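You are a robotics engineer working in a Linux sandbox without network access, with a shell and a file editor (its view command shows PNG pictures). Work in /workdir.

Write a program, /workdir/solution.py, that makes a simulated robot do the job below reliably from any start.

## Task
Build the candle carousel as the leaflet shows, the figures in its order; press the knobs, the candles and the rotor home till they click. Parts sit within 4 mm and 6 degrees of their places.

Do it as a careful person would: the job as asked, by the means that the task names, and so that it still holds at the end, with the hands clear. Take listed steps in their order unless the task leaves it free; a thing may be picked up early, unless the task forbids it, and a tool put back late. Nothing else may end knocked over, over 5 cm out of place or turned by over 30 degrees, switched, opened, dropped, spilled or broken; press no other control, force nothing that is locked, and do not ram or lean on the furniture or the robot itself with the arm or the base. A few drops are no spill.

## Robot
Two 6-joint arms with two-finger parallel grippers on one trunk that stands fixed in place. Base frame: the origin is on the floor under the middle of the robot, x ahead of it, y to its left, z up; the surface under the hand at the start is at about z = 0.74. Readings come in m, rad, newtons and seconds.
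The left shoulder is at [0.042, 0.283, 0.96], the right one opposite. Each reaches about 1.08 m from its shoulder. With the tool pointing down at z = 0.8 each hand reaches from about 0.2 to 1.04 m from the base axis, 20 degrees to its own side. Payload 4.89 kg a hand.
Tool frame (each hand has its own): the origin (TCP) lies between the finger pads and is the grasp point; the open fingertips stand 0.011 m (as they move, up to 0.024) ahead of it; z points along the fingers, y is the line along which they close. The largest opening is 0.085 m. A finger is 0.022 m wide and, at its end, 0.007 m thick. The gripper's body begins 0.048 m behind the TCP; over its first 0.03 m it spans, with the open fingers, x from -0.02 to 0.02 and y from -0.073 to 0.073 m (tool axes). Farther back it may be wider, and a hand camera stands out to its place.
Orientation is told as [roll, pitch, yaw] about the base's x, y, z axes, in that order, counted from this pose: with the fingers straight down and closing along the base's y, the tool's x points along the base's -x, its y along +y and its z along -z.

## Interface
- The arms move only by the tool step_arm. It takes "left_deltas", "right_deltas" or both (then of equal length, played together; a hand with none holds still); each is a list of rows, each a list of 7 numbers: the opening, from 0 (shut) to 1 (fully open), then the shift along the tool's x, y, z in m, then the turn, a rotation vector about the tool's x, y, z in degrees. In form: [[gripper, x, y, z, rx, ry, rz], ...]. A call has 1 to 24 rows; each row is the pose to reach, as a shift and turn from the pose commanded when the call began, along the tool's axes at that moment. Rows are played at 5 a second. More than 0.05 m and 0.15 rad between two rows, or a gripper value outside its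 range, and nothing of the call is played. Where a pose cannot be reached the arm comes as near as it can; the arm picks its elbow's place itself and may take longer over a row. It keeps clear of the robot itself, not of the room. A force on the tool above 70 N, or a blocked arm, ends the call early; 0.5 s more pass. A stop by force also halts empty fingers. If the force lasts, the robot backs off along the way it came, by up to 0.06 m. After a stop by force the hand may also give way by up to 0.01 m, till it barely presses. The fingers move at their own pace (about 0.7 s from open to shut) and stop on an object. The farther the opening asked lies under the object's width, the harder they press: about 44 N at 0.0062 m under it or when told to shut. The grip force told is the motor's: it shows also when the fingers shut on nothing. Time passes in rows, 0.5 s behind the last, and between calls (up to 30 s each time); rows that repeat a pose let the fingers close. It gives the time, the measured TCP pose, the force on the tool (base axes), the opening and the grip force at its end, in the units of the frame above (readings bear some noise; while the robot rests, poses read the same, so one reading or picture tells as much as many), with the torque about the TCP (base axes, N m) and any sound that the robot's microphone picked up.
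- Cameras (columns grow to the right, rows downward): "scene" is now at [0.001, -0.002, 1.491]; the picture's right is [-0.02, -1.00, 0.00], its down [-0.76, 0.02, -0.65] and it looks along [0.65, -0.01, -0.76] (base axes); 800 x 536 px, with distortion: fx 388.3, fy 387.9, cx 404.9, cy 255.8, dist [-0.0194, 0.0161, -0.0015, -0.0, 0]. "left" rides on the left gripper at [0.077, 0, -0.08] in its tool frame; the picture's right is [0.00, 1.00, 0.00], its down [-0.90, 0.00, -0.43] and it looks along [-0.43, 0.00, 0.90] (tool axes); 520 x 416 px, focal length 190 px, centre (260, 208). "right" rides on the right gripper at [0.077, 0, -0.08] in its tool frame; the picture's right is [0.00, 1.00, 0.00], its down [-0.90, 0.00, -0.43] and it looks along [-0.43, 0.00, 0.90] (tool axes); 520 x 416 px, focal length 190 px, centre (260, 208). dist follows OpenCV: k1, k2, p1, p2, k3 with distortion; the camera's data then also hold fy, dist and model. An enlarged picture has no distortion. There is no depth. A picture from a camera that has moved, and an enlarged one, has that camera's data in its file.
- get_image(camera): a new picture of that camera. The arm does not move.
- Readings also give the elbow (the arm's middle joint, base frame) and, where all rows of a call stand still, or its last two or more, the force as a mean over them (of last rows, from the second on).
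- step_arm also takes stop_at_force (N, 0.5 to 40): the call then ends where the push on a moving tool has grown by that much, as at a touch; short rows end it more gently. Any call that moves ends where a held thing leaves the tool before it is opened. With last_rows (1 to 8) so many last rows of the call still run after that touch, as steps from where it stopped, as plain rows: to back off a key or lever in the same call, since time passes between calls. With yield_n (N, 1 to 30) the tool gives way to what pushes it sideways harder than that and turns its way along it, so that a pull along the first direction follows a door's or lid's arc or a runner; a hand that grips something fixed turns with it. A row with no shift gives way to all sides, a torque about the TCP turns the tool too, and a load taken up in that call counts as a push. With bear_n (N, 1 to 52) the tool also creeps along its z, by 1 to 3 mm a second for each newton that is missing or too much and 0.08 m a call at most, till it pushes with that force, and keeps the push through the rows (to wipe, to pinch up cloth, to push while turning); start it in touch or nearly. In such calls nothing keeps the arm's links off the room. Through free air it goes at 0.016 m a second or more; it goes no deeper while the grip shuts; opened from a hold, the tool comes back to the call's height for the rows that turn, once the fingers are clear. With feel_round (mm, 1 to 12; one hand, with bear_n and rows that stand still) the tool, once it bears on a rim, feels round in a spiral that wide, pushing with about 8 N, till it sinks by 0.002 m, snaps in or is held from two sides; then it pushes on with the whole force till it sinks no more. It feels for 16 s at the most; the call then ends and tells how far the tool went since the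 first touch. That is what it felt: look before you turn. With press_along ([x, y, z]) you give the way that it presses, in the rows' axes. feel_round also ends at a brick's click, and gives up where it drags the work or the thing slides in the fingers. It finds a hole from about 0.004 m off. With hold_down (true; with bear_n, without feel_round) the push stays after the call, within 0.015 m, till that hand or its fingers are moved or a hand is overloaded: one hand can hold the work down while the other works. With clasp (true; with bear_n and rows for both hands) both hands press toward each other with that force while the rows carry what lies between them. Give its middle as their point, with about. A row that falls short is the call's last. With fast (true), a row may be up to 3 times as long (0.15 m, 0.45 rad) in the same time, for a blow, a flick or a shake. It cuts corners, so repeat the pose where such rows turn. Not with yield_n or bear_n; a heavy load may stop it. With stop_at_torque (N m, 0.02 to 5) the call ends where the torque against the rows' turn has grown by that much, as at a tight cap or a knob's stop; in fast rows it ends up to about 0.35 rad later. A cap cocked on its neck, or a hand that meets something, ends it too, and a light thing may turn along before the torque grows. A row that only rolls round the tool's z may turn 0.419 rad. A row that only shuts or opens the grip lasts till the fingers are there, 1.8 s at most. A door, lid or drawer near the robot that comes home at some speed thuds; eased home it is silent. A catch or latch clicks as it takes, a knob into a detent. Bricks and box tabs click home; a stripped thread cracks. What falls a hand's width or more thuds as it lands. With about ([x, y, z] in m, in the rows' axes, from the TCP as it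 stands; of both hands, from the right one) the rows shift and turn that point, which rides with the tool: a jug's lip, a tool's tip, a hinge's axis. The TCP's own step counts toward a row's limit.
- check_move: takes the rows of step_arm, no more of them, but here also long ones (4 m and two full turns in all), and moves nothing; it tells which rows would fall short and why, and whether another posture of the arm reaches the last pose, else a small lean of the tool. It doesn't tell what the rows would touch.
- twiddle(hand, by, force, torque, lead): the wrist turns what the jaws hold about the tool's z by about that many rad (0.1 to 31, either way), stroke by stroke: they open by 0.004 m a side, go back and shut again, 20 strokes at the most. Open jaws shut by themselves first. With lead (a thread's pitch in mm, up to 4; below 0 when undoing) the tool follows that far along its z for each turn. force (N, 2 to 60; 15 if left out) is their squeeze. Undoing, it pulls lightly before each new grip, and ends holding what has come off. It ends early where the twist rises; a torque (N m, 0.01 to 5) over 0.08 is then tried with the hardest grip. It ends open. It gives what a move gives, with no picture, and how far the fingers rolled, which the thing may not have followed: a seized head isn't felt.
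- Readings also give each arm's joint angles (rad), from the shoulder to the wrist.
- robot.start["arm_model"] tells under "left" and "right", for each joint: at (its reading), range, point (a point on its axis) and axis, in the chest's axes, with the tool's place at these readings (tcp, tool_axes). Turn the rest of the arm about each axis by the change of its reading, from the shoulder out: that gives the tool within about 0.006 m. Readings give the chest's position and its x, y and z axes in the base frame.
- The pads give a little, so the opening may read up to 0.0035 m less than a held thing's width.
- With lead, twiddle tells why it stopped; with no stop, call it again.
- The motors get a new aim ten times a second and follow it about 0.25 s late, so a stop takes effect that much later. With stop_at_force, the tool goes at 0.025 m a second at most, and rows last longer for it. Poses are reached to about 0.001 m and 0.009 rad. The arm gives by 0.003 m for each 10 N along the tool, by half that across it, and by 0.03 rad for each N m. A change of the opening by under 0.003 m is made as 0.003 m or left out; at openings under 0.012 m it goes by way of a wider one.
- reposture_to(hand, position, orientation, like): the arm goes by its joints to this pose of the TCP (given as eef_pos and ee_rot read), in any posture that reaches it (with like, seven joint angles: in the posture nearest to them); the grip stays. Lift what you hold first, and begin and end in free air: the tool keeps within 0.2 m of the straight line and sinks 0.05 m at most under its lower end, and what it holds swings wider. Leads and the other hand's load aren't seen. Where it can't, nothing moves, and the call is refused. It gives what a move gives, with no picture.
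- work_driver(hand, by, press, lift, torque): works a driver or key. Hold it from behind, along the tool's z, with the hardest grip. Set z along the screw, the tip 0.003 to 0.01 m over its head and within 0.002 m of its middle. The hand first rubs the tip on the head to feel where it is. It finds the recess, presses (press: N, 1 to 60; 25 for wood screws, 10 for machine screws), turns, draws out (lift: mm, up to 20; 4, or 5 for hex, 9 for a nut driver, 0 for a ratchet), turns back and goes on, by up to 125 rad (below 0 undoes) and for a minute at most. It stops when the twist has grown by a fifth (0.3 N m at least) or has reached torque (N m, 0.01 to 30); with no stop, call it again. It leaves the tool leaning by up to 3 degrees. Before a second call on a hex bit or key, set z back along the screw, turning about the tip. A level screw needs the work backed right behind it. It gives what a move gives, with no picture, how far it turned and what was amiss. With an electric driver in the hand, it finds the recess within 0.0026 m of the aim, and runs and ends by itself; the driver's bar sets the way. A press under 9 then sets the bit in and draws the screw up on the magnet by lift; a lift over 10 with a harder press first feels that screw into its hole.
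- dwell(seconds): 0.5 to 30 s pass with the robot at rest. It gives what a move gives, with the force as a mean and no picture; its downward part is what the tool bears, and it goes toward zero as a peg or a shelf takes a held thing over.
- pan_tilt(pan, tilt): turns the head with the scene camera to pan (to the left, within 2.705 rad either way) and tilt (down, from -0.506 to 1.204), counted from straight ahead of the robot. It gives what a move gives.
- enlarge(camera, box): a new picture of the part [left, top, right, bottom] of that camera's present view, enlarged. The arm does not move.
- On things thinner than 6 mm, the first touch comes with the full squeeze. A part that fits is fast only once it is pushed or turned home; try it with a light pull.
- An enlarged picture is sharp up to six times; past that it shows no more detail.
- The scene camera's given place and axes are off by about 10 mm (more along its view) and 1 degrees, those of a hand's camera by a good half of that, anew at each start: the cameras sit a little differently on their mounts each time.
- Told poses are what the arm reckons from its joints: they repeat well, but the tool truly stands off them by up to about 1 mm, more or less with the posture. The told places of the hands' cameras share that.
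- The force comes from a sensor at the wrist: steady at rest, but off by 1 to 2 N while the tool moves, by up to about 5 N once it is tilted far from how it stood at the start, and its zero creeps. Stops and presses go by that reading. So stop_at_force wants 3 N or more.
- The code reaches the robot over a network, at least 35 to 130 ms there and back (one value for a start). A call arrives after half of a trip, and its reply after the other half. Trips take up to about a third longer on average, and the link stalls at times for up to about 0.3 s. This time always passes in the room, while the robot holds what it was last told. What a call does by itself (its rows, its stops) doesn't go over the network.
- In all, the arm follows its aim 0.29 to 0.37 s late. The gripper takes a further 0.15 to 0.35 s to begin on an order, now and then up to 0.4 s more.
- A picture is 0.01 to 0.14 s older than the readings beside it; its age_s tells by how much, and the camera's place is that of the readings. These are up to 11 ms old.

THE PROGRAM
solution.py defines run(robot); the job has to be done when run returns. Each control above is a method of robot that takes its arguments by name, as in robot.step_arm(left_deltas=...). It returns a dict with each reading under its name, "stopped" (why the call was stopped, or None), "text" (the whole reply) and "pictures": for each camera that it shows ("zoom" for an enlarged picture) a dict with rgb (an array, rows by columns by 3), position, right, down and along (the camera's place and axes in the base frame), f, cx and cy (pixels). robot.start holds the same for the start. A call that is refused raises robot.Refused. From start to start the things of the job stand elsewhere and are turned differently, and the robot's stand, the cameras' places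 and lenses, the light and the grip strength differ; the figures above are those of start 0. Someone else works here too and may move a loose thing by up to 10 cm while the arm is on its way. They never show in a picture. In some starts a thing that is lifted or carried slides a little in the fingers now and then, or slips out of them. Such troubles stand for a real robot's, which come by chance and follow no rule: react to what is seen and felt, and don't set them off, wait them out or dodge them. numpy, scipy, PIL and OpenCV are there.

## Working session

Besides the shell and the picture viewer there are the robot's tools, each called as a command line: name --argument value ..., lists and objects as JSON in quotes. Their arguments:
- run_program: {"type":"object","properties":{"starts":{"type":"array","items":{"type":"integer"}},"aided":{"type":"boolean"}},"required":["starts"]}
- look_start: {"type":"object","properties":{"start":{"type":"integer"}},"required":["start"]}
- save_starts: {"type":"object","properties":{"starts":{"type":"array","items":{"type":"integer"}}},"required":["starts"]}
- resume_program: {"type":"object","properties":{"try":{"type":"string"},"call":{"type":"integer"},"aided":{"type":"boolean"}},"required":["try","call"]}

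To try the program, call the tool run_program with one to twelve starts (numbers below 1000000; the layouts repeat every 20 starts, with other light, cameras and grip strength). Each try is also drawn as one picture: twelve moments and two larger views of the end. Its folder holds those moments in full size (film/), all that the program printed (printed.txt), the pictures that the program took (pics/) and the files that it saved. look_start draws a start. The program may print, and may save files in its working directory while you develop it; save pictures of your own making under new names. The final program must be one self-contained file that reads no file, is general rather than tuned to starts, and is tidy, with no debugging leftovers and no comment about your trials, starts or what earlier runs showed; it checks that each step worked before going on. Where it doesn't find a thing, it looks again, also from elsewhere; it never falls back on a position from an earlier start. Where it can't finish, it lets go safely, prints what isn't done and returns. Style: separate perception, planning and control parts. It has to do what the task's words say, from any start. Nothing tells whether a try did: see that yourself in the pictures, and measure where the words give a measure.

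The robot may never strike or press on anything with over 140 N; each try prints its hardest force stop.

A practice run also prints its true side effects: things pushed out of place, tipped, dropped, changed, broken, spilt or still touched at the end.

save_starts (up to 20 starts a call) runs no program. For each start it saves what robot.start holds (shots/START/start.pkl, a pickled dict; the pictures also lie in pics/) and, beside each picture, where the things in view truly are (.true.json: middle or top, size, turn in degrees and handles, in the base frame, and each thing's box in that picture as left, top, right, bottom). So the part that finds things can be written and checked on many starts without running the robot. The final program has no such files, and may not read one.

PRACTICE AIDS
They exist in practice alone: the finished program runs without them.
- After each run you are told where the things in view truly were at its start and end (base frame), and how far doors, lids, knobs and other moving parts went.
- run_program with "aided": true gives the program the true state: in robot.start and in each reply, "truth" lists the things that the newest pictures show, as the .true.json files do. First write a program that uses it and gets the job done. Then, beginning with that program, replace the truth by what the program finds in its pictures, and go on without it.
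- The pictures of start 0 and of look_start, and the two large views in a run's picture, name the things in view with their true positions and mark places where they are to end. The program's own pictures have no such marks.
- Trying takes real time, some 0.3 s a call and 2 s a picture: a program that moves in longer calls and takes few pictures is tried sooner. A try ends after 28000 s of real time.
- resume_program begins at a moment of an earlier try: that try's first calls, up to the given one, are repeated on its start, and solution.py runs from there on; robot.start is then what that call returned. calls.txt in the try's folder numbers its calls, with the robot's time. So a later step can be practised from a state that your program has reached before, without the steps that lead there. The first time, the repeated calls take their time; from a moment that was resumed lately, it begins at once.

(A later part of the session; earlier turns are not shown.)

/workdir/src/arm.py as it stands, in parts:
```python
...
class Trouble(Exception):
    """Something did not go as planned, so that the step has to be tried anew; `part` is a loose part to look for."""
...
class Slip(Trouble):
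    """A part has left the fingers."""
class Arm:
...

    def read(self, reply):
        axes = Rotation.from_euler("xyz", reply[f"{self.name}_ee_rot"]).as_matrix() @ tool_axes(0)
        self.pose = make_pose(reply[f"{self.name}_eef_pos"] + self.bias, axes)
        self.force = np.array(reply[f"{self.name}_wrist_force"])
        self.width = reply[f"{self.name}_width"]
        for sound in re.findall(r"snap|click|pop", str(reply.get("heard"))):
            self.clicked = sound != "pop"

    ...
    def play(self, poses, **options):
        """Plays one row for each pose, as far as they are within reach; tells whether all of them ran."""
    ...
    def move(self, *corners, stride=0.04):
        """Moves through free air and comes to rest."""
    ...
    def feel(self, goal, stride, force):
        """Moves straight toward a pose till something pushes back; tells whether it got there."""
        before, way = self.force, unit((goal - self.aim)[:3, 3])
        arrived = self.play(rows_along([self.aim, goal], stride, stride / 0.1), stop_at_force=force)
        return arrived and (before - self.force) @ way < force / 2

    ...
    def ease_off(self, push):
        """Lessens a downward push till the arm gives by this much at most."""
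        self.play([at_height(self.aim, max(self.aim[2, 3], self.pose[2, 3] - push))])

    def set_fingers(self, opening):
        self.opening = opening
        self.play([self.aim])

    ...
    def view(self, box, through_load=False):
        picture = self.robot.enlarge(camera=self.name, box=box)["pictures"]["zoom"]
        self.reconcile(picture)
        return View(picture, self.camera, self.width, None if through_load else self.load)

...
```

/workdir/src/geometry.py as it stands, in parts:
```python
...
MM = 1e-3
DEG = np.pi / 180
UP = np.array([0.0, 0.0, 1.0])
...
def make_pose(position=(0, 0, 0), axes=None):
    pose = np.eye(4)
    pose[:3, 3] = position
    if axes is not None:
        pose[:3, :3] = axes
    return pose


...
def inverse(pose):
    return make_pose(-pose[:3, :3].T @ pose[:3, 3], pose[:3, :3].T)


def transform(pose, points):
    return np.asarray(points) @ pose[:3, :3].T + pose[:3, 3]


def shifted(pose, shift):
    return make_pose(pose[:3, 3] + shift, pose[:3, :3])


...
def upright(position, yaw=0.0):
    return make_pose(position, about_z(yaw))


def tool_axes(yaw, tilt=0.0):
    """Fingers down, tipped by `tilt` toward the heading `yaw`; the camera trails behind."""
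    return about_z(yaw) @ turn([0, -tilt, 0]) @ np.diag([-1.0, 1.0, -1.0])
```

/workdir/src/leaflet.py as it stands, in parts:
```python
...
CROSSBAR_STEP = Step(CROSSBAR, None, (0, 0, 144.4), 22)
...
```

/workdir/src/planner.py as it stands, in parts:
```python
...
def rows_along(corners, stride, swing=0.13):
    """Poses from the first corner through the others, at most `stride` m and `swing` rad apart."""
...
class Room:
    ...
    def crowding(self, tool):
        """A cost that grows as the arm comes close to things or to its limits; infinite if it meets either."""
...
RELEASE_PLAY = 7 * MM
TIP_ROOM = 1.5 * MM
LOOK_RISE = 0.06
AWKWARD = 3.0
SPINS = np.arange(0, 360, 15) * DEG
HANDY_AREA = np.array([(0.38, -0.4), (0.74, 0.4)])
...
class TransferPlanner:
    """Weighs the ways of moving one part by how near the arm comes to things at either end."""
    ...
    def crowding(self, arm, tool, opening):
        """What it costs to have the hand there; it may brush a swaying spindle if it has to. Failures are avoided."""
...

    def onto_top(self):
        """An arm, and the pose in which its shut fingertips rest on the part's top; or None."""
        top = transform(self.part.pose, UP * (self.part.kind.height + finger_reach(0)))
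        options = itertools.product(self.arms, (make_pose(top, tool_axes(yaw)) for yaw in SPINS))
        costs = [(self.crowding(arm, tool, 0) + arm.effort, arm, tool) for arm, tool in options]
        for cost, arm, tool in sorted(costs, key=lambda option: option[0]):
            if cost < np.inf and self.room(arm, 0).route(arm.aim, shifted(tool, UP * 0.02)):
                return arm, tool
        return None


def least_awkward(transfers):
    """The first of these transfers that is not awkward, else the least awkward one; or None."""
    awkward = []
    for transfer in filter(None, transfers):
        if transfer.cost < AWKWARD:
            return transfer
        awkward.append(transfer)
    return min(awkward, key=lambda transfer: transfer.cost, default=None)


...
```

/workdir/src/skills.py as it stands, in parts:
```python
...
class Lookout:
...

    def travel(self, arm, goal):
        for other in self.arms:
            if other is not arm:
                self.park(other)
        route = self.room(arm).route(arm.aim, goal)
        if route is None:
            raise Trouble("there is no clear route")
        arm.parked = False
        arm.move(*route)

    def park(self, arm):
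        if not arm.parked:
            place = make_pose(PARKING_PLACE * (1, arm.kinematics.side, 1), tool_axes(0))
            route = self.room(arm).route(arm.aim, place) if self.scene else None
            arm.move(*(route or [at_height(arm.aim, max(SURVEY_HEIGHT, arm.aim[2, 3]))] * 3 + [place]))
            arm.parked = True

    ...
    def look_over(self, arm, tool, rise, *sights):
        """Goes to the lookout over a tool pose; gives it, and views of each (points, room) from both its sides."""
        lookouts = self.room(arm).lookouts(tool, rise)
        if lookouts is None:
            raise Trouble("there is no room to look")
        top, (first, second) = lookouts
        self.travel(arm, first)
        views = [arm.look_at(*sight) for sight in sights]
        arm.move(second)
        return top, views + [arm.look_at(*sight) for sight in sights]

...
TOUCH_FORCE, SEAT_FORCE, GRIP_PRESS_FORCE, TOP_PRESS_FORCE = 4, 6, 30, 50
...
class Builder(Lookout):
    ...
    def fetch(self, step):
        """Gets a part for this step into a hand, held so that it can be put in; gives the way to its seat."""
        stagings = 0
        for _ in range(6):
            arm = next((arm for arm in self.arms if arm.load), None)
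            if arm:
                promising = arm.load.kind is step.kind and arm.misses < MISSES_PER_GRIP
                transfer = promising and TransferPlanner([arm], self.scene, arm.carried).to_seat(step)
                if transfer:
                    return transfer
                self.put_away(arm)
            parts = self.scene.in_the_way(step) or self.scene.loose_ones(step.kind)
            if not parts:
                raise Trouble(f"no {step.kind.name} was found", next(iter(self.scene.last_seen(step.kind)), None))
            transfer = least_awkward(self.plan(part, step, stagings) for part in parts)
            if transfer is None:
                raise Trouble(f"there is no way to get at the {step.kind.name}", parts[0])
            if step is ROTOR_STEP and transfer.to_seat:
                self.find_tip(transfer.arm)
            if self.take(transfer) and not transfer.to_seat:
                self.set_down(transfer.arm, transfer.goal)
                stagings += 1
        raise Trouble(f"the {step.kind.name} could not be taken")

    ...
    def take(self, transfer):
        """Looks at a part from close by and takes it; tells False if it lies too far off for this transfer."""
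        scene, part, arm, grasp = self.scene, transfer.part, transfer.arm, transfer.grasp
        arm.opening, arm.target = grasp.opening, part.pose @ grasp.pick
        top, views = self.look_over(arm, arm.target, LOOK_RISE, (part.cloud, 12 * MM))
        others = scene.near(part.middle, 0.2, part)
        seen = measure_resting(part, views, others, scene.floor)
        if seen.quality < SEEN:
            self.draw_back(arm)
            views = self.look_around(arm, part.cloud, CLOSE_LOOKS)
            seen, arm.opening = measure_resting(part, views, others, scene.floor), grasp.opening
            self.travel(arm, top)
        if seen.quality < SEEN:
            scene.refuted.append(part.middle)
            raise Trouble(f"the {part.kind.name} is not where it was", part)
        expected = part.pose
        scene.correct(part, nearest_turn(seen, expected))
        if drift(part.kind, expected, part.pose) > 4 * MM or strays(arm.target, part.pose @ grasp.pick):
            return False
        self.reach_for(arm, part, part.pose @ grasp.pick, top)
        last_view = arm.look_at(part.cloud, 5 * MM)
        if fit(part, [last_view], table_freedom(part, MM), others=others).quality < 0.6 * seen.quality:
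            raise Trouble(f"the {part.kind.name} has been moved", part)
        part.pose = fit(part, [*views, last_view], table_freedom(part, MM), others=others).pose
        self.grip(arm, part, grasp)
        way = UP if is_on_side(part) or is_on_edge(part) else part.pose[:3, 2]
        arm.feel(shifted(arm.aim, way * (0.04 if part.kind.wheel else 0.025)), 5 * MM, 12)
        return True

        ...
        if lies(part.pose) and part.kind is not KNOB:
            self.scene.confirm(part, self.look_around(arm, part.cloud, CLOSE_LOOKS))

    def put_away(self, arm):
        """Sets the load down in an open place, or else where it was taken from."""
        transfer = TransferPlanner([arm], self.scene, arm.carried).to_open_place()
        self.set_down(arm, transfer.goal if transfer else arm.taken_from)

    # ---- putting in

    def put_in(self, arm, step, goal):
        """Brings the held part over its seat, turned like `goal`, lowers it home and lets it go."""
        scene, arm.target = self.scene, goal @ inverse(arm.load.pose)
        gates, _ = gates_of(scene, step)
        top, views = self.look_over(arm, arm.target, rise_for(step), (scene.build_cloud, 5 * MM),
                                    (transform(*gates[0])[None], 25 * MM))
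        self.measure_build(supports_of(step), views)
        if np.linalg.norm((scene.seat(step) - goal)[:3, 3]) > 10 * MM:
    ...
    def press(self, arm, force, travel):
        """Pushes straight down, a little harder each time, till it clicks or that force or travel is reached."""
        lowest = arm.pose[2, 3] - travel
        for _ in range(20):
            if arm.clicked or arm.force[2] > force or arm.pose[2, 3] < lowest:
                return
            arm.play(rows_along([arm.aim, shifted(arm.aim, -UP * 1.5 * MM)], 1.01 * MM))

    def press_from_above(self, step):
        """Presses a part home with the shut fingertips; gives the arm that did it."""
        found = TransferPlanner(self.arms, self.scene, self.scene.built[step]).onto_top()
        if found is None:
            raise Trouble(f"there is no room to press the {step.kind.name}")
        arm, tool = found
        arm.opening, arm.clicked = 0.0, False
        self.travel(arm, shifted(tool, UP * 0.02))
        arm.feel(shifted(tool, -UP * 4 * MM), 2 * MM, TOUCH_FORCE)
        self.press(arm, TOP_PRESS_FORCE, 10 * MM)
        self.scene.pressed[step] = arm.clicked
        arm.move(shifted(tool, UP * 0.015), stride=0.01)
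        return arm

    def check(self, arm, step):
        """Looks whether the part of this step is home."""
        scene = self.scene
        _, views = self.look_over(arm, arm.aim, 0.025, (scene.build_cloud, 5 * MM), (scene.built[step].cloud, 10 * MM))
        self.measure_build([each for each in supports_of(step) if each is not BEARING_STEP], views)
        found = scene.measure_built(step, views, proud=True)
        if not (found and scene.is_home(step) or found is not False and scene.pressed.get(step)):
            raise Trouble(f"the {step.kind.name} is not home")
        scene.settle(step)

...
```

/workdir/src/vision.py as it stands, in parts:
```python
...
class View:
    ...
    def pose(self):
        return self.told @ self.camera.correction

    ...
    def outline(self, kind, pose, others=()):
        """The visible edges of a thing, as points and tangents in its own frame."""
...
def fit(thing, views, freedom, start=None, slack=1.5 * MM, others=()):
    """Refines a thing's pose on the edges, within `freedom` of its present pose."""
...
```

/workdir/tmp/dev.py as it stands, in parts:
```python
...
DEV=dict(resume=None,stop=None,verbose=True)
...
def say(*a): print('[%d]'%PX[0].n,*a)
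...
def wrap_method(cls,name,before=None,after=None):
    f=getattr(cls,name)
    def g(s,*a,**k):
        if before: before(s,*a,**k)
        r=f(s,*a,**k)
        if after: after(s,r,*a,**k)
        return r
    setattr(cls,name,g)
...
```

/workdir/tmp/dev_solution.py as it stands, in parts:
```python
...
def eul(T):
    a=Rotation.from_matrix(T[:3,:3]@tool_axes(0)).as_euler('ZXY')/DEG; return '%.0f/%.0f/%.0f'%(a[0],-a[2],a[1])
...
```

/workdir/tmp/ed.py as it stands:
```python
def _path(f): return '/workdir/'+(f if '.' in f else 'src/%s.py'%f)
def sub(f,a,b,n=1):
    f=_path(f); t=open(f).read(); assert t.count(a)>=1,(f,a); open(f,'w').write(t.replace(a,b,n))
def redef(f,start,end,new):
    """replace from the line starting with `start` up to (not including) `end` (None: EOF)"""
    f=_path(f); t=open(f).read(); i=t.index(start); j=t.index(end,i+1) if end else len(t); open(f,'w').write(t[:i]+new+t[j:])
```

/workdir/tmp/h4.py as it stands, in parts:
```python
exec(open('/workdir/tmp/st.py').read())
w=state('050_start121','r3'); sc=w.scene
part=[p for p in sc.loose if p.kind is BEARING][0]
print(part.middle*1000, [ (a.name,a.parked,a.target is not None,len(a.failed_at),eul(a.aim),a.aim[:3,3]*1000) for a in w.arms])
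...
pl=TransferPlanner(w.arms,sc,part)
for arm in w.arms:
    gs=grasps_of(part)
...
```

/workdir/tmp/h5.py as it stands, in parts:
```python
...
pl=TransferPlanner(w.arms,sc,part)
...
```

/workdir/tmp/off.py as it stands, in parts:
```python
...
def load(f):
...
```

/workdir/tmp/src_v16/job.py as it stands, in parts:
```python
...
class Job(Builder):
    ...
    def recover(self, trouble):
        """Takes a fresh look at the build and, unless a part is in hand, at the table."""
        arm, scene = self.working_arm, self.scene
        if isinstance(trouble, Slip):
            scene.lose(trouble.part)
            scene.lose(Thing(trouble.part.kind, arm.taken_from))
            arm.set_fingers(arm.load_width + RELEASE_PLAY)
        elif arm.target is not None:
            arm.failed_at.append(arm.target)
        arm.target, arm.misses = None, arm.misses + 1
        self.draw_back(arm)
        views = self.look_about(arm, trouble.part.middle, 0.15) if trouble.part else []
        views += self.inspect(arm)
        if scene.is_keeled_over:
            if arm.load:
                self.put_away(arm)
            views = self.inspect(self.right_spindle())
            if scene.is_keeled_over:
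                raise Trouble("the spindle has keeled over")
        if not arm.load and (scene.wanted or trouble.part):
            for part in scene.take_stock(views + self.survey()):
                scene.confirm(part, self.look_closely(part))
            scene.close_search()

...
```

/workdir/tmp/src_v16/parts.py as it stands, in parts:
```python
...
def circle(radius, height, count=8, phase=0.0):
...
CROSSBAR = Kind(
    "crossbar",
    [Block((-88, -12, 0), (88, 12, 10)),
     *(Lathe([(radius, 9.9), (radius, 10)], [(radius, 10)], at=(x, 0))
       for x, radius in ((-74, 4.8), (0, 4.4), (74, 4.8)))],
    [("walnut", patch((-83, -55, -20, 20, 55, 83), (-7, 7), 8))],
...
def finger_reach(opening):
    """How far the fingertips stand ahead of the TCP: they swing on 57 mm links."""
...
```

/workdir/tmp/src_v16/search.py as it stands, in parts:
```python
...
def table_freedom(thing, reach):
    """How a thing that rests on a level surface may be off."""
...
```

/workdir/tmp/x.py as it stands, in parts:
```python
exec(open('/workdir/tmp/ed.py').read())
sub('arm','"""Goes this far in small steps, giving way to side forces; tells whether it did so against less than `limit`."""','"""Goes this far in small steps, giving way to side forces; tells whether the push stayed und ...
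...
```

```bash
cd /workdir && cat src/scene.py
```

```text
from fallen import *
# ======================================================================================
# Perception, part 4: keeping track of the build, the loose parts and what a hand holds.
# ======================================================================================

SEEN, MISSING = 0.5, 0.35
ROLLING_REACH, KIT_REACH = 0.25, 0.55
KNOB_ON_SHOULDER = 111 * DEG


def drift(kind, first, second):
    """How far a thing's ends (and, unless it is round, a point aside) lie apart in two poses."""
    ends = np.array([0 * UP, kind.height * UP] + [(0.02 if kind.wheel else kind.radius, 0, 0)] * bool(kind.symmetry))
    return np.linalg.norm(transform(first, ends) - transform(second, ends), axis=1).max()


def is_in_view(thing, views, others):
    return sum(len(view.outline(thing.kind, thing.pose, others)[0]) for view in views) >= 25


def measure_resting(part, views, others, floor):
    """Measures a loose part from close by; a tall one may lean, and one that has fallen may be propped up."""
    pose, kind = part.pose, part.kind
    place = upright(np.r_[part.middle[:2], floor], heading(pose[:3, 2]))
    rests = [lying_pose(kind)] + [leaning_pose(KNOB, KNOB_ON_SHOULDER)] * (kind is KNOB)
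    if lies(pose) and min(drift(kind, place @ rest, pose) for rest in rests) < 6 * MM:
        yaws = np.arange(8 if kind is KNOB else 1) * np.pi / 4
        starts = [place @ upright((0, 0, 0), yaw) @ rest for rest in rests for yaw in yaws]
        leans = [unit(np.cross(pose[:3, 2], UP)) * 0.4 * MM / kind.height]
    elif lean_of(pose) > 3 * DEG:
        starts, leans = [pose], np.eye(3)[:2] * 2 * DEG
    else:
        starts, leans = [pose], np.eye(3)[:2] * (0.5 if kind in (SPINDLE, POST, CANDLE) else 0.05) * DEG
    sightings = []
    for reach in (6 * MM, 14 * MM):
        if all(seen.quality < 0.7 for seen in sightings):
            sightings += [sharpen(Thing(kind, start), views, reach, others, turn_known=False) for start in starts]
    part = max(sightings, key=lambda seen: seen.quality)
    return fit(part, views, np.vstack([table_freedom(part, MM), turns(part.pose, part.middle, *leans)]), others=others)


def measure_seated(part, views, others, proud, sway):
    """Measures a built part, which may be turned and, if `proud`, not be down; a tall one's top may be `sway` off."""
    kind, pose, foot = part.kind, part.pose, part.pose[:3, 3]
    x, y, z = pose[:3, :3].T
    if kind in (SPINDLE, POST):
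        swing = 2 * MM / kind.height
        sweeps = [(row, round(sway / (2 * MM))) for row in turns(pose, foot, x * swing, y * swing)]
        pose = best_aligned(kind, pose_grid(pose, *sweeps), views, 2 * MM, others, pull=3)[1]
    elif kind is TURNTABLE and not proud:
        sweeps = zip(np.vstack([shifts(x * MM, y * MM), turns(pose, foot, x * 1.3 * DEG, y * 1.3 * DEG)]), (1, 1, 6, 6))
        pose = best_aligned(kind, pose_grid(pose, *sweeps), views, MM, others, pull=3)[1]
    else:
        sweeps = zip(shifts(x * MM, y * MM, z * MM), (2, 2, 8 * proud))
        pose = best_aligned(kind, pose_grid(shifted(pose, z * 5 * MM * proud), *sweeps), views, MM, others, pull=3)[1]
    lean = {TURNTABLE: 2.0, BEARING: 0.1}.get(kind, 1.0) * DEG
    freedom = np.vstack([shifts(x * 0.5 * MM, y * 0.5 * MM, z * (0.5 if proud else 0.05) * MM),
                         turns(pose, pose[:3, 3], x * lean, y * lean, z * (3 if kind.symmetry else 0.01) * DEG)])
    return fit(Thing(kind, pose), views, freedom, slack=2.5 * MM, others=others)


def measure_tipped(turntable, place, views, others):
    """Measures the turntable, which tips and turns at the lightest touch, most exactly at the peg at this place."""
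    pose = turntable.pose
    pivot, outward = transform(pose, -UP * 12 * MM), unit(pose[:3, :3] @ (place * (1, 1, 0)))
    onward = np.cross(pose[:3, 2], outward)
    ways = np.vstack([turns(pose, pivot, onward * 0.7 * DEG, outward * 0.8 * DEG), shifts(outward * MM, onward * MM)])
    start = best_aligned(TURNTABLE, pose_grid(pose, *zip(ways, (10, 4, 2, 1))), views, 0.7 * MM, others, pull=10)[1]
    freedom = np.vstack([ways * [[5], [4], [1], [1]], shifts(UP * 0.3 * MM), turns(pose, pivot, pose[:3, 2] * 2 * DEG)])
    seen = fit(turntable, views, freedom, start, MM, others)
    peg = seen.pose @ upright(place)
    start = best_aligned(PEG, pose_grid(peg, (shifts(onward * 0.5 * MM)[0], 10)), views, 0.5 * MM, others, pull=10)[1]
    found = fit(Thing(PEG, peg), views, shifts(onward * 3 * MM, outward * 0.3 * MM, UP * 0.2 * MM), start, MM, others)
    if found.quality > SEEN:
        yaw = (found.pose - peg)[:3, 3] @ onward / np.hypot(*place[:2])
        seen.pose = seen.pose @ upright((0, 0, 0), yaw)
        seen.pose[:3, 3] += found.pose[:3, 3] - transform(seen.pose, place)
    return seen


def keeled_bearing(seat, views):
    """The pose of a bearing that is tipped up in its ring, toward where the views show spindle and turntable."""
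    pivot = make_pose(transform(seat, BEARING.middle) + UP * 3 * MM)
    swings = np.vstack([circle(lean, 0, 6 * lean) for lean in range(12, 42)]) * DEG
    poses = np.array([pivot @ make_pose(axes=turn(swing)) @ make_pose(-BEARING.middle) for swing in swings])
    total, count = colour_sums("white", poses[:, None, :3, 3] + poses[:, None, :3, 2] * np.c_[0.07:0.18:0.01], views)
    disc = make_pose(np.add(SPINDLE_STEP.place, TURNTABLE_STEP.place) * MM)
    return poses[np.argmax(np.mean(total / (count + 1), axis=1) + colour_scores(TURNTABLE, poses @ disc, views))]


def settled_in_hand(part, grasp_point):
    """A part's pose in the tool's frame once the pads have turned it flush and centred it."""
    closing = part.pose[1, :3]
    flush = unit(closing * ((0, 0, 1) if abs(closing[2]) > 0.7 else (part.kind is not CROSSBAR, 1, 0)))
    axes = part.pose[:3, :3] @ turn(np.cross(flush, closing))
    return make_pose(transform(part.pose, grasp_point) * (1, 0, 1) - axes @ grasp_point, axes)


def measure_gripped(load, view):
    """Measures a part (given in the tool's frame) that the pads have shut on, but not yet lifted."""
    part = Thing(load.kind, view.tool @ load.pose)
    _, y, z, pivot = view.tool[:3].T
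    spin = 4 * DEG if part.kind.wheel else 0.2 * DEG
    freedom = np.vstack([shifts(np.cross(y, UP) * 0.5 * MM, y * 0.3 * MM, z * 0.3 * MM, UP * 0.2 * MM),
                         turns(part.pose, pivot, y * 0.2 * DEG, np.cross(y, UP) * 0.2 * DEG),
                         turns(part.pose, part.middle, UP * spin)])
    seen = fit(part, [view], freedom, slack=2 * MM)
    return Thing(load.kind, inverse(view.tool) @ seen.pose, seen.quality)


def measure_held(load, view):
    """Measures a carried part (given in the tool's frame), which may have slid, swung and spun between the pads."""
    part, (x, y, z, pivot) = Thing(load.kind, view.tool @ load.pose), view.tool[:3].T
    pivot = pivot + 12 * MM * z

    def refined(start, play):
        freedom = np.vstack([shifts(x * play, y * 0.1 * MM, z * play),
                             turns(start, pivot, x * 0.2 * DEG, y * play / 0.03, z * 0.2 * DEG),
                             turns(start, part.middle, start[:3, 2] * part.kind.wheel * play / 0.02)])
        return fit(part, [view], freedom, start)

    swing = np.clip(1.2 * MM / np.linalg.norm(part.cloud - pivot, axis=1).max(), 0.5 * DEG, 3 * DEG)
    ways, start = np.vstack([shifts(x * MM, z * MM), turns(part.pose, pivot, y * swing)]), part.pose
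    if part.kind.wheel:
        sweeps = zip([*2 * ways, np.r_[0, 0, 0, start[:3, 2] * 1.5 * DEG]], (1, 5, 3, 15))
        start = best_aligned(part.kind, pose_grid(start, *sweeps), [view], 2 * MM, pull=5)[1]
    start = best_aligned(part.kind, pose_grid(start, *zip(ways, (8, 12, 8))), [view], 1.2 * MM, pull=5)[1]
    still, slid = refined(part.pose, 0.25 * MM), refined(start, 2 * MM)
    seen = slid if slid.quality > still.quality + 0.15 else still
    if load.kind is CROSSBAR:
        seen = fit(seen, [view], turns(seen.pose, pivot, y * 2 * DEG))
    return Thing(load.kind, inverse(view.tool) @ seen.pose, seen.quality)


class Scene:
    """What is known of the table: the base, the parts built onto it (by step), the loose parts and the rest.

    checked: the built steps whose parts have been seen to be home; lost: parts where they were last known to be;
    headroom: how tall those may stand, till they have been looked for; refuted: where close views showed no part;
    bystanders: where there was clutter while no part was missing.
    """

    def __init__(self, base):
        self.base, self.floor = base, base.pose[2, 3]
        self.built, self.pressed, self.checked, self.loose = {}, {}, set(), []
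        self.lost, self.refuted, self.headroom, self.reach = [], [], 0.0, ROLLING_REACH
        self.rack, self.stands = None, []
        self.clutter = self.places = np.zeros((0, 3))
        self.bystanders = cKDTree(self.clutter[:, :2])

    @property
    def open_steps(self):
        return [step for step in LEAFLET if step not in self.built or step.clicks and step not in self.pressed]

    @property
    def front(self):
        """The way from the base toward the robot."""
        return unit(self.base.middle * (-1, -1, 0))

    @property
    def figures(self):
        return [step for step in FIGURE_STEPS if step in self.built]

    @property
    def is_keeled_over(self):
        return TURNTABLE_STEP in self.built and lean_of(self.built[SPINDLE_STEP].pose) > 10 * DEG

    @property
    def racked(self):
        return [part for part in self.loose if self.rack and not lies(part.pose)
                and RACK.hull.distance(transform(inverse(self.rack.pose), part.pose[:3, 3])) < 0]

    @property
    def things(self):
        return [self.base, *self.built.values(), *self.loose, *self.stands, *([self.rack] if self.rack else [])]

    @property
    def build_cloud(self):
        return np.vstack([thing.cloud for thing in (self.base, *self.built.values())])

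    @property
    def wanted(self):
        """The kinds of the parts that are still to be built in, but whose place is not known."""
        known = Counter(part.kind for part in self.loose)
        return list((Counter(step.kind for step in LEAFLET if step not in self.built) - known).elements())

    def near(self, point, reach, *besides):
        return [thing for thing in self.things if thing not in besides
                and np.linalg.norm((thing.middle - point)[:2]) < reach + thing.kind.radius]

    def obstacles(self, *besides, sway=True):
        """Points on everything; a free spindle counts with all the room that it may sway in, or else as upright."""
        things = [thing for thing in self.things if thing not in besides]
        if SPINDLE_STEP in self.built and CROSSBAR_STEP not in self.built and not self.is_keeled_over:
            things = [thing for thing in things if sway or thing is not self.built[SPINDLE_STEP]]
            things.append(Thing(SWAY if sway else SPINDLE, self.seat(SPINDLE_STEP)))
        if self.figures == FIGURE_STEPS:
            things.append(Thing(ROUND, self.built[TURNTABLE_STEP].pose))
        return cKDTree(np.vstack([self.clutter, *(thing.cloud for thing in things)]))

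    # ---- the build

    def seat(self, step):
        """Where a step's part belongs, given how its host stands; the first figure's peg is to face the front."""
        host = self.built[step.host] if step.host else self.base
        seat = host.pose @ upright(np.array(step.place) * MM)
        if step is TURNTABLE_STEP:
            return seat @ upright((0, 0, 0), heading(self.front @ seat[:3, :3]) - heading(FIGURE_STEPS[0].place))
        return make_pose(seat[:3, 3], self.base.pose[:3, :3]) if step is SPINDLE_STEP else seat

    def move(self, host, pose):
        """Moves the base (host None) or a built part, with all that it carries."""
        thing = self.built[host] if host else self.base
        change = pose @ inverse(thing.pose)
        thing.pose = pose
        for step, part in self.built.items():
            if step.host is host:
                self.move(step, change @ part.pose)

    def undo(self, host):
        """Strikes a step from the built ones and gives its part; the parts that rest on it count as lost."""
        for step in [step for step in self.built if step.host is host]:
            self.lose(self.undo(step))
        self.pressed.pop(host, None)
        self.checked.discard(host)
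        return self.built.pop(host)

    def measure_base(self, views):
        """Measures the base anew; tells whether it was found, or None if the views do not show its place."""
        views = [view for view in views if view.shows(view.project(self.base.cloud)).mean() > 0.5]
        others = self.near(self.base.middle, 0.15, self.base)
        if not is_in_view(self.base, views, others):
            return None
        seen = sharpen(self.base, views, 4 * MM, others)
        if seen.quality > SEEN:
            self.move(None, seen.pose)
        return bool(seen.quality > SEEN)

    def measure_built(self, step, views, proud=False):
        """Measures a built part anew; tells whether it was found, or None if the views leave that open."""
        part, sway = self.built[step], (28 if step is SPINDLE_STEP else 8 if proud else 2) * MM
        others = self.near(self.base.middle, 0.15, part)
        if step in POST_STEPS or step is SPINDLE_STEP and CROSSBAR_STEP in self.built:
            part, sway = Thing(part.kind, self.seat(step)), 2 * MM
        elif step is not SPINDLE_STEP:
            self.sink(step)
        if not is_in_view(part, views, others):
            return None
        if part.kind.wheel:
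            self.move(step, self.turned(step, views, others))
        seen = measure_seated(part, views, others, proud, sway)
        if seen.quality > SEEN:
            self.move(step, seen.pose)
            return True
        glimpsed = seen.quality > MISSING and (step in self.checked or likeness(seen, views) > 0.05)
        return None if glimpsed or self.is_captive(step) else False

    def measure_peg(self, step, views):
        """Measures the turntable for a figure's step; gives how high that peg is tipped, or None if it is not seen."""
        turntable, place = self.built[TURNTABLE_STEP], np.array(step.place) * MM
        seen = measure_tipped(turntable, place, views, self.near(turntable.middle, 0.15, turntable))
        if seen.quality < MISSING:
            return None
        self.move(TURNTABLE_STEP, seen.pose)
        return seen.pose[2, :2] @ place[:2]

    def turned(self, step, views, others):
        """The turntable's or the rotor's pose after it may have turned by itself; figures tell by how much."""
        part = self.built[step]
        figures = [figure for figure in self.built if figure.host is step]
        if not figures:
            pose = aligned(part.kind, part.pose, views, 3 * MM, others, turn_known=False)
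            return nearest_turn(Thing(part.kind, pose), part.pose)
        poses = np.array([part.pose @ upright((0, 0, 0), yaw) for yaw in np.arange(0, 360, 2) * DEG])
        scores = sum(colour_scores(figure.kind, poses @ upright(np.array(figure.place) * MM), views)
                     for figure in figures)
        return poses[ndimage.gaussian_filter1d(scores, 3, mode="wrap").argmax()]

    def is_home(self, step):
        """Whether a built part is down on its seat and stands straight on it; a figure may have ridden on a little."""
        error, play = inverse(self.seat(step)) @ self.built[step].pose, 2 if step in FIGURE_STEPS else 1
        return np.hypot(*error[:2, 3]) < 3 * MM * play and error[2, 3] < 2.5 * MM * play and lean_of(error) < 7 * DEG

    def is_captive(self, step):
        """Whether a part is known to be home, and cannot leave its seat unless the spindle or the crossbar does."""
        if step in (SPINDLE_STEP, TURNTABLE_STEP):
            return CROSSBAR_STEP in self.checked
        return step in self.checked and SPINDLE_STEP in self.built and (step is BEARING_STEP or step in FIGURE_STEPS)

    def off_axis(self, step):
        """How far a built part's middle stands from the base's axis."""
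        return np.hypot(*transform(inverse(self.base.pose), self.built[step].middle)[:2])

    def find_base(self, views):
        """Finds the base anew after it has been moved; tells whether it did."""
        base = find_part(BASE, views, self.floor, self.stands)
        if base:
            self.move(None, nearest_turn(base, self.base.pose))
        return bool(base)

    def stand_spindle(self, bearing_pose):
        """Takes the bearing to have this pose, with the spindle straight in it."""
        self.move(BEARING_STEP, bearing_pose)
        self.move(SPINDLE_STEP, bearing_pose @ make_pose(np.array(SPINDLE_STEP.place) * MM))

    def find_keeled(self, views):
        """Looks whether the spindle has keeled over with its bearing, till the turntable's rim met the base."""
        if TURNTABLE_STEP not in self.built or CROSSBAR_STEP in self.built:
            return False
        before = {step: part.pose for step, part in self.built.items()}
        self.stand_spindle(keeled_bearing(self.seat(BEARING_STEP), views))
        if self.measure_built(SPINDLE_STEP, views) and self.measure_built(TURNTABLE_STEP, views):
            return True
        for step, pose in before.items():
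            self.built[step].pose = pose
        return False

    def find_seated(self, step, lost, views):
        """Looks whether a lost part is on this step's seat after all; if so, it counts as built."""
        seat = self.seat(step)
        spin = heading((inverse(seat) @ lost.pose)[:3, 0]) * step.kind.wheel
        part = self.built[step] = Thing(step.kind, seat @ upright((0, 0, 0), spin))
        if self.measure_built(step, views, proud=True) and self.is_home(step) and likeness(part, views) > 0.15:
            self.settle(step)
            self.lost.remove(lost)
        else:
            del self.built[step]

    def review_build(self, views):
        """Measures the built parts anew; those that are not home count as loose, or as lost if they are not seen."""
        for step in LEAFLET:
            if step not in self.built:
                if step.kind in self.wanted and self.last_seen(step.kind) and step.host in (None, *self.built):
                    self.find_seated(step, self.last_seen(step.kind)[0], views)
            elif step in (SPINDLE_STEP, TURNTABLE_STEP) or not self.is_captive(step):
                found = self.measure_built(step, views, proud=step not in self.checked)
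                if not found and step is SPINDLE_STEP and self.find_keeled(views):
                    found = True
                if found and (step in self.checked or self.is_home(step)):
                    self.settle(step)
                elif found is False:
                    self.lose(self.undo(step))
                elif found and not self.pressed.get(step):
                    self.loose.append(self.undo(step))

    def sink(self, step):
        """Takes a part to be exactly as high as its seat."""
        seat, pose = self.seat(step), self.built[step].pose
        self.move(step, shifted(pose, -seat[:3, 2] * (inverse(seat) @ pose)[2, 3]))

    def settle(self, step):
        """Notes that a part has been seen to be home; then no loose one can be in its place."""
        self.sink(step)
        self.checked.add(step)
        for part in self.in_the_way(step):
            self.loose.remove(part)
            self.lose(part)

    def in_the_way(self, step):
        """The loose parts of a step's kind that stand on its seat."""
        middle = transform(self.seat(step), step.kind.middle)
        return [part for part in self.loose_ones(step.kind) if np.linalg.norm(part.middle - middle) < 15 * MM]

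    # ---- the table

    @staticmethod
    def mask(views, things, bare=()):
        for view in views:
            view.mask(things, bare)

    def mask_alike(self, views, kind):
        alike = [thing for thing in self.things if thing.kind.colour == kind.colour]
        self.mask(views, alike, [part for part in self.built.values() if part.kind is TURNTABLE])

    def correct(self, part, pose):
        """Takes a loose part to have this pose; if it stands in the rack, all else there is off as much."""
        shift = (pose - part.pose)[:3, 3] * (1, 1, 0)
        for thing in (self.rack, *self.racked) if part in self.racked else ():
            thing.pose = shifted(thing.pose, shift)
        part.pose = pose

    def lose(self, part):
        self.lost.append(part)
        self.headroom = max(self.headroom, RACK.height + part.kind.length)

    def take_stock(self, views):
        """Brings everything on the table up to date, from views that cover it; gives the lost parts that it found."""
        self.mask(views, [])
        grid, on_table = table_top(views, self.floor)
        self.stands = find_stands(views, grid, on_table, self.stands)
        self.mask(views, [self.base, *self.built.values(), *self.stands])
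        self.find_rack(views)
        there = [part for part in self.loose
                 if not self.refutals(part.middle) and (part in self.racked or self.is_still_there(part, views))]
        self.lost, self.loose = self.lost + [part for part in self.loose if part not in there], list(there)
        for kind in sorted(self.wanted, key=lambda kind: -kind.length):
            self.loose += filter(None, [self.search(kind, views)])
        self.mask(views, self.things)
        self.places = grid[::4, ::4][ndimage.binary_erosion(on_table, iterations=24)[::4, ::4]]
        clutter = find_clutter(views, grid, on_table)
        known = cKDTree(np.vstack([thing.cloud[:, :2] for thing in (self.base, *self.built.values(), *self.loose)]))
        self.clutter, self.headroom = clutter[known.query(clutter[:, :2])[0] > 10 * MM], 0.0
        if not (self.lost or self.wanted):
            self.bystanders = cKDTree(self.clutter[:, :2])
        return [part for part in self.loose if part not in there and self.last_seen(part.kind)]

    def loose_ones(self, kind):
        return [part for part in self.loose if part.kind is kind]

    def last_seen(self, kind):
        return [part for part in self.lost if part.kind is kind]

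    def refutals(self, points):
        return sum(np.linalg.norm(points - place, axis=-1) < 15 * MM for place in self.refuted)

    def fall_places(self, kind):
        """Where parts of a kind were lost, but for those that were just not found where they seemed to rest."""
        return [part.middle[:2] for part in self.last_seen(kind) if not self.refutals(part.middle)]

    def odds(self, kind, points):
        """How likely it is that what looks like a part is one: less so far from the base, or from where it fell."""
        beyond = np.maximum(np.linalg.norm(points - self.base.middle, axis=-1) - KIT_REACH, 0)
        rolled = [np.linalg.norm(points[..., :2] - place, axis=-1) for place in self.fall_places(kind)]
        doubts = self.refutals(points) + (self.bystanders.query(points[..., :2])[0] < 7 * MM)
        return np.exp(-beyond / 0.15 - np.min(rolled or 0, axis=0) / 0.7) * 0.6 ** doubts

    def search(self, kind, views):
        """Looks for a part all over the table, or, if one of its kind has fallen, around there."""
        lost, places, area = self.last_seen(kind), self.fall_places(kind), WORK_AREA
        if places:
            area = np.clip([np.min(places, axis=0) - self.reach, np.max(places, axis=0) + self.reach], *WORK_AREA)
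        self.mask(views, self.things)
        odds = functools.partial(self.odds, kind)
        resting = find_part(kind, views, self.floor, self.stands, area, odds)
        if resting and not lost:
            return resting
        self.mask_alike(views, kind)
        hints = [part.pose for part in lost
                 if all(drift(kind, part.pose, thing.pose) > 10 * MM for thing in self.things)]
        found = filter(None, (resting, find_fallen(kind, views, self.floor, self.things, area, odds, hints)))
        return max(found, key=lambda part: merit(part, views) * odds(part.middle), default=None)

    def confirm(self, part, views):
        """Measures a part that has fallen or may have rolled, in close views; it is lost if they do not show it."""
        if not views:
            return
        self.loose.remove(part)
        self.mask_alike(views, part.kind)
        area = part.middle[:2] + np.c_[-1, 1].T * (part.kind.length / 2 + 0.02)
        seen = (best_way_round(part, views, self.floor, self.things)
                or find_fallen(part.kind, views, self.floor, self.things, area))
        if seen:
            self.loose.insert(0, seen)
            self.refuted = [place for place in self.refuted if np.linalg.norm(place - seen.middle) > 20 * MM]
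        else:
            self.lost += [] if self.last_seen(part.kind) else [part]
            self.refuted.append(part.middle)

    def close_search(self):
        """Forgets where the parts were lost that have been found; the others will be looked for farther off."""
        self.lost = [part for part in self.lost if part.kind in self.wanted]
        self.reach = self.reach + 0.25 if self.lost else ROLLING_REACH

    def is_still_there(self, thing, views):
        return sharpen(thing, views, 3 * MM, self.near(thing.middle, 0.2, thing)).quality > 0.6

    def find_rack(self, views):
        if self.rack and self.is_still_there(self.rack, views):
            return
        rack = find_part(RACK, views, self.floor, self.stands)
        if rack and self.rack:
            for part in self.racked:
                part.pose = rack.pose @ inverse(self.rack.pose) @ part.pose
        elif rack:
            self.loose += [Thing(kind, rack.pose @ upright(np.r_[place, RACK_FLOOR] * MM))
                           for kind in (SPINDLE, POST, CANDLE) for place in RACK_PLACES[kind.name]]
        self.rack = rack or self.rack
```

```bash
cd /workdir && cp -r src tmp/src_v17 && python - <<'E'
exec(open('tmp/ed.py').read())
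sub('scene','''def measure_resting(part''','''def is_mostly_hidden(thing, view, others):
    return 2 * len(view.outline(thing.kind, thing.pose, others)[0]) < len(view.outline(thing.kind, thing.pose)[0])


def measure_resting(part''')
sub('skills','''        if fit(part, [last_view], table_freedom(part, MM), others=others).quality < 0.6 * seen.quality:
            raise''','''        still_there = fit(part, [last_view], table_freedom(part, MM), others=others).quality > 0.6 * seen.quality
        if not (still_there or is_mostly_hidden(part, last_view, others)):
            raise''')
sub('skills','''    def travel(self, arm, goal):
        for other in self.arms:
            if other is not arm:
                self.park(other)
        route = self.room(arm).route(arm.aim, goal)
        if route is None:
''','''    def travel(self, arm, goal, via=None):
        """via: a pose next to the goal, to go by if no route leads straight there."""
        for other in self.arms:
            if other is not arm:
                self.park(other)
        room = self.room(arm)
        route = room.route(arm.aim, goal)
        if route is None and via is not None:
            route = room.route(arm.aim, via)
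            route = route and [*route, via, goal]
        if route is None:
''')
sub('skills','''        self.travel(arm, first)
''','''        self.travel(arm, first, top)
''')
sub('job','''            arm.set_fingers(arm.load_width + RELEASE_PLAY)
        elif arm.target is not None:
            arm.failed_at.append(arm.target)
        arm.target, arm.misses = None, arm.misses + 1
''','''            arm.set_fingers(arm.load_width + RELEASE_PLAY)
            arm.target = None
        for each in self.arms:
            each.give_up_target()
        arm.misses += 1
''')
sub('arm','''    def read(self, reply):''','''    def give_up_target(self):
        if self.target is not None:
            self.failed_at.append(self.target)
        self.target = None

    def read(self, reply):''')
E
grep -n "def hand_blocks" -A32 src/parts.py src/shapes.py | cut -d- -f3- | head -60; grep -n "STAND" -B1 -A6 src/parts.py | head -40; grep -n "CROSSBAR = " -B2 -A4 src/parts.py
```

```text
src/parts.py:157:def hand_blocks(opening):
    """The gripper as (block, wanted extra room) in the tool frame."""
    half, tip = opening / 2 / MM, finger_reach(opening) / MM
    knuckle = 66 + 7 * opening / 0.085
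    blocks = [(Block((-20, -41, -96), (20, 41, -47)), 3 * MM),
              (Block((-55, -17, -120), (-30, 17, -79)), 4 * MM),
              *((block, 5 * MM) for block in CAMERA_BLOCKS)]
    for side in (-1, 1):
        blocks += [(Block((-11, side * half, tip - 38), (11, side * (half + 7.5), tip)), 0.0),
                   (Block((-11, side * (half + 6), tip - 42), (11, side * (half + 13.5), tip - 6)), 0.0),
                   (Block((-18, side * (half + 1), -60), (18, side * (half + 37), tip - 41)), 2 * MM),
                   (Block((-15, side * 30, -96), (15, side * knuckle, tip - 66)), 3 * MM)]
    return blocks
142-# A leaflet stand: a plate, and a sheet that leans back along x from the plate's front edge.
143:STAND_PLATE = Block((-95, -210, 0), (95, 210, 3))
144:STAND_SHEET = Block((-2, -210, 0), (2, 210, 299), make_pose((-95 * MM, 0, 4 * MM), turn([0, 30 * DEG, 0])))
145:STAND = Kind("leaflet stand", [STAND_PLATE, STAND_SHEET], [], symmetry=1)
146-
147-CAMERA_BLOCKS = [Block((63, -17, -118), (102, 17, -80)), Block((30, -7, -128), (70, 7, -100))]
148-
149-
150-def finger_reach(opening):
151-    """How far the fingertips stand ahead of the TCP: they swing on 57 mm links."""
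106-    [("beech", np.vstack([column(3, 5, 35, 60, 85, 118), column(1, 143)]))],
107-    ("beech", np.vstack([circle(15, 35), circle(15, 110), circle(3, -8, 4), circle(3, 156, 4)])))
108:CROSSBAR = Kind(
109-    "crossbar",
110-    [Block((-88, -12, 0), (88, 12, 10)),
111-     *(Lathe([(radius, 9.9), (radius, 10)], [(radius, 10)], at=(x, 0))
112-       for x, radius in ((-74, 4.8), (0, 4.4), (74, 4.8)))],
```

```bash
cd /workdir && grep -n "^def circle" -A6 src/*.py && python - <<'E'
exec(open('tmp/ed.py').read())
redef('planner','    def onto_top(self):','\n\ndef least_awkward','''    def onto_top(self, top, way=np.zeros(3)):
        """An arm, and a pose in which its shut fingertips rest on this point and can go on this way; or None."""
        options = itertools.product(self.arms, (make_pose(top + UP * finger_reach(0), tool_axes(yaw)) for yaw in SPINS))
        costs = [(max(self.crowding(arm, pose, 0) for pose in (tool, shifted(tool, way))) + arm.effort, arm, tool)
                 for arm, tool in options]
        for cost, arm, tool in sorted(costs, key=lambda option: option[0]):
            if cost < np.inf and self.room(arm, 0).route(arm.aim, shifted(tool, UP * 0.02)):
                return arm, tool
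        return None

    def way_out(self):
        """The level shift that takes the part farthest from other things, and past none; or None."""
        ways, cloud = circle(DRAG, 0, 24), self.part.cloud[::5]
        gaps = np.array([[self.after.query(cloud + share * way)[0].min() for share in (0, 0.1, 0.3, 0.6, 1)]
                         for way in ways])
        gains = (gaps[:, -1] - gaps[:, 0]) * (gaps.min(axis=1) > gaps[:, 0] - MM)
        return ways[gains.argmax()] if gains.max() > 5 * MM else None
''')
sub('planner','LOOK_RISE = 0.06\n','LOOK_RISE = 0.06\nDRAG = 0.04\n')
redef('skills','    def press_from_above(self, step):','    def check(self, arm, step):','''    def touch_top(self, part, top, way=np.zeros(3)):
        """Sets the shut fingertips on a point of a part, from where they can go on this way; gives their arm."""
        found = TransferPlanner(self.arms, self.scene, part).onto_top(top, way)
        if found is None:
            raise Trouble(f"there is no room to touch the {part.kind.name}", part if part in self.scene.loose else None)
        arm, tool = found
        arm.opening, arm.clicked = 0.0, False
        self.travel(arm, shifted(tool, UP * 0.02))
        arm.feel(shifted(tool, -UP * 4 * MM), 2 * MM, TOUCH_FORCE)
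        return arm

    def press_from_above(self, step):
        """Presses a part home with the shut fingertips; gives the arm that did it."""
        part = self.scene.built[step]
        arm = self.touch_top(part, transform(part.pose, UP * part.kind.height))
        above = shifted(arm.pose, UP * 0.015)
        self.press(arm, TOP_PRESS_FORCE, 10 * MM)
        self.scene.pressed[step] = arm.clicked
        arm.move(above, stride=0.01)
        return arm

''')
sub('skills','''            if transfer is None:
                raise Trouble(f"there is no way to get at the {step.kind.name}", parts[0])
''','''            if transfer is None:
                if step is CROSSBAR_STEP:
                    self.drag_out(parts[0])
                raise Trouble(f"there is no way to get at the {step.kind.name}", parts[0])
''')
sub('skills','''    # ---- putting in
''','''    def drag_out(self, part):
        """Drags a flat part away from what it lies beside, with the fingertips on its top."""
        way = TransferPlanner(self.arms, self.scene, part).way_out()
        if way is not None:
            middle = part.cloud[np.linalg.norm((part.cloud - part.middle)[:, :2], axis=1) < 12 * MM]
            arm = self.touch_top(part, np.r_[part.middle[:2], middle[:, 2].max()], way)
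            arm.ease_off(1.5 * MM)
            arm.play(rows_along([arm.aim, shifted(arm.aim, way)], 3 * MM))
            arm.move(shifted(arm.aim, UP * 0.02), stride=5 * MM)
            part.pose = shifted(part.pose, way)

    # ---- putting in
''')
E
./mk "DEV['keys']=('Trouble','Error','NOT','END','TOP','WANTED','Not done','RIGHTED','AFTER ALL'); DEV['maxrec']=14"
cat >> tmp/h5.py <<'E'
way=pl.way_out(); print('way',way*1000)
r=pl.onto_top(np.r_[part.middle[:2],part.cloud[:,2].max()],way); print(r and (r[0].name,eul(r[1]),r[1][:3,3]*1000))
E
python tmp/h5.py 2>&1 | tail -4; python tmp/h4.py | tail -2
```

```text
src/parts.py:36:def circle(radius, height, count=8, phase=0.0):
src/parts.py-37-    angle = phase + np.arange(count) * 2 * np.pi / count
src/parts.py-38-    return np.c_[radius * np.cos(angle), radius * np.sin(angle), np.full(count, float(height))]
src/parts.py-39-
src/parts.py-40-
src/parts.py-41-def column(radius, *heights):
src/parts.py-42-    return np.vstack([circle(radius, height, 6) for height in heights])
3302 lines
left 98 0 []
[ 4.8 24.  64.9 69.3  0.5  0.   0.   0.  38.1 49.2 27.9 47.7 27.2 49.7]
way [-38.6 -10.4   0. ]
('right', '-0/-0/0', array([795.3, -66.1, 775. ]))
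[0]  plan bearing left pick 105/-15/0 place 108/-15/0 cost 6.3 
[ 650.1 -296.6  848.9] [True, False, True] [3, 2, 3]
```

```bash
cd /workdir && cat > tmp/drop_bar.py <<'E'
DEV['keys']=('Trouble','Error','NOT','END','WANTED','Not done','DRAG','DROPPED'); DEV['maxrec']=10; DEV['only']=[0,1,6,7,8]
NDROP=[0]
def after_take(s,r,transfer):
    arm=transfer.arm
    if r and transfer.part.kind is CROSSBAR and not NDROP[0]:
        NDROP[0]+=1
        for st in sorted(s.scene.stands,key=lambda t:np.linalg.norm(t.middle-arm.pose[:3,3])):
            for y in (0,.08,-.08,.12,-.12):
              for h,x in ((.04,-.09),(.06,-.085),(.08,-.08)):
                for spin in (90,-90):
                    goal=st.pose@upright((x,y,h),spin*DEG)
                    tool=goal@inverse(arm.load.pose)
                    room=s.room(arm); up=shifted(tool,UP*.0)
                    if room.crowding(tool)<np.inf and room.route(arm.aim,up):
                        s.travel(arm,up); part,arm.load=arm.carried,None
                        arm.set_fingers(arm.width+.008); say('DROPPED',part.middle*1000)
                        raise Slip('the crossbar slipped out of the fingers',part)
wrap_method(Builder,'take',after=after_take)
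wrap_method(Builder,'drag_out',before=lambda s,p:say('DRAG from',p.middle*1000,p.pose[2,:3]*100),after=lambda s,r,p:say('DRAG to',p.middle*1000))
E
python build.py tmp/dev.py tmp/drop_bar.py; grep -n "CROSSBAR" src/leaflet.py
```

```text
3320 lines
26:CROSSBAR_STEP = Step(CROSSBAR, None, (0, 0, 144.4), 22)
31:LEAFLET = [BEARING_STEP, SPINDLE_STEP, TURNTABLE_STEP, *FIGURE_STEPS, *POST_STEPS, CROSSBAR_STEP,
```

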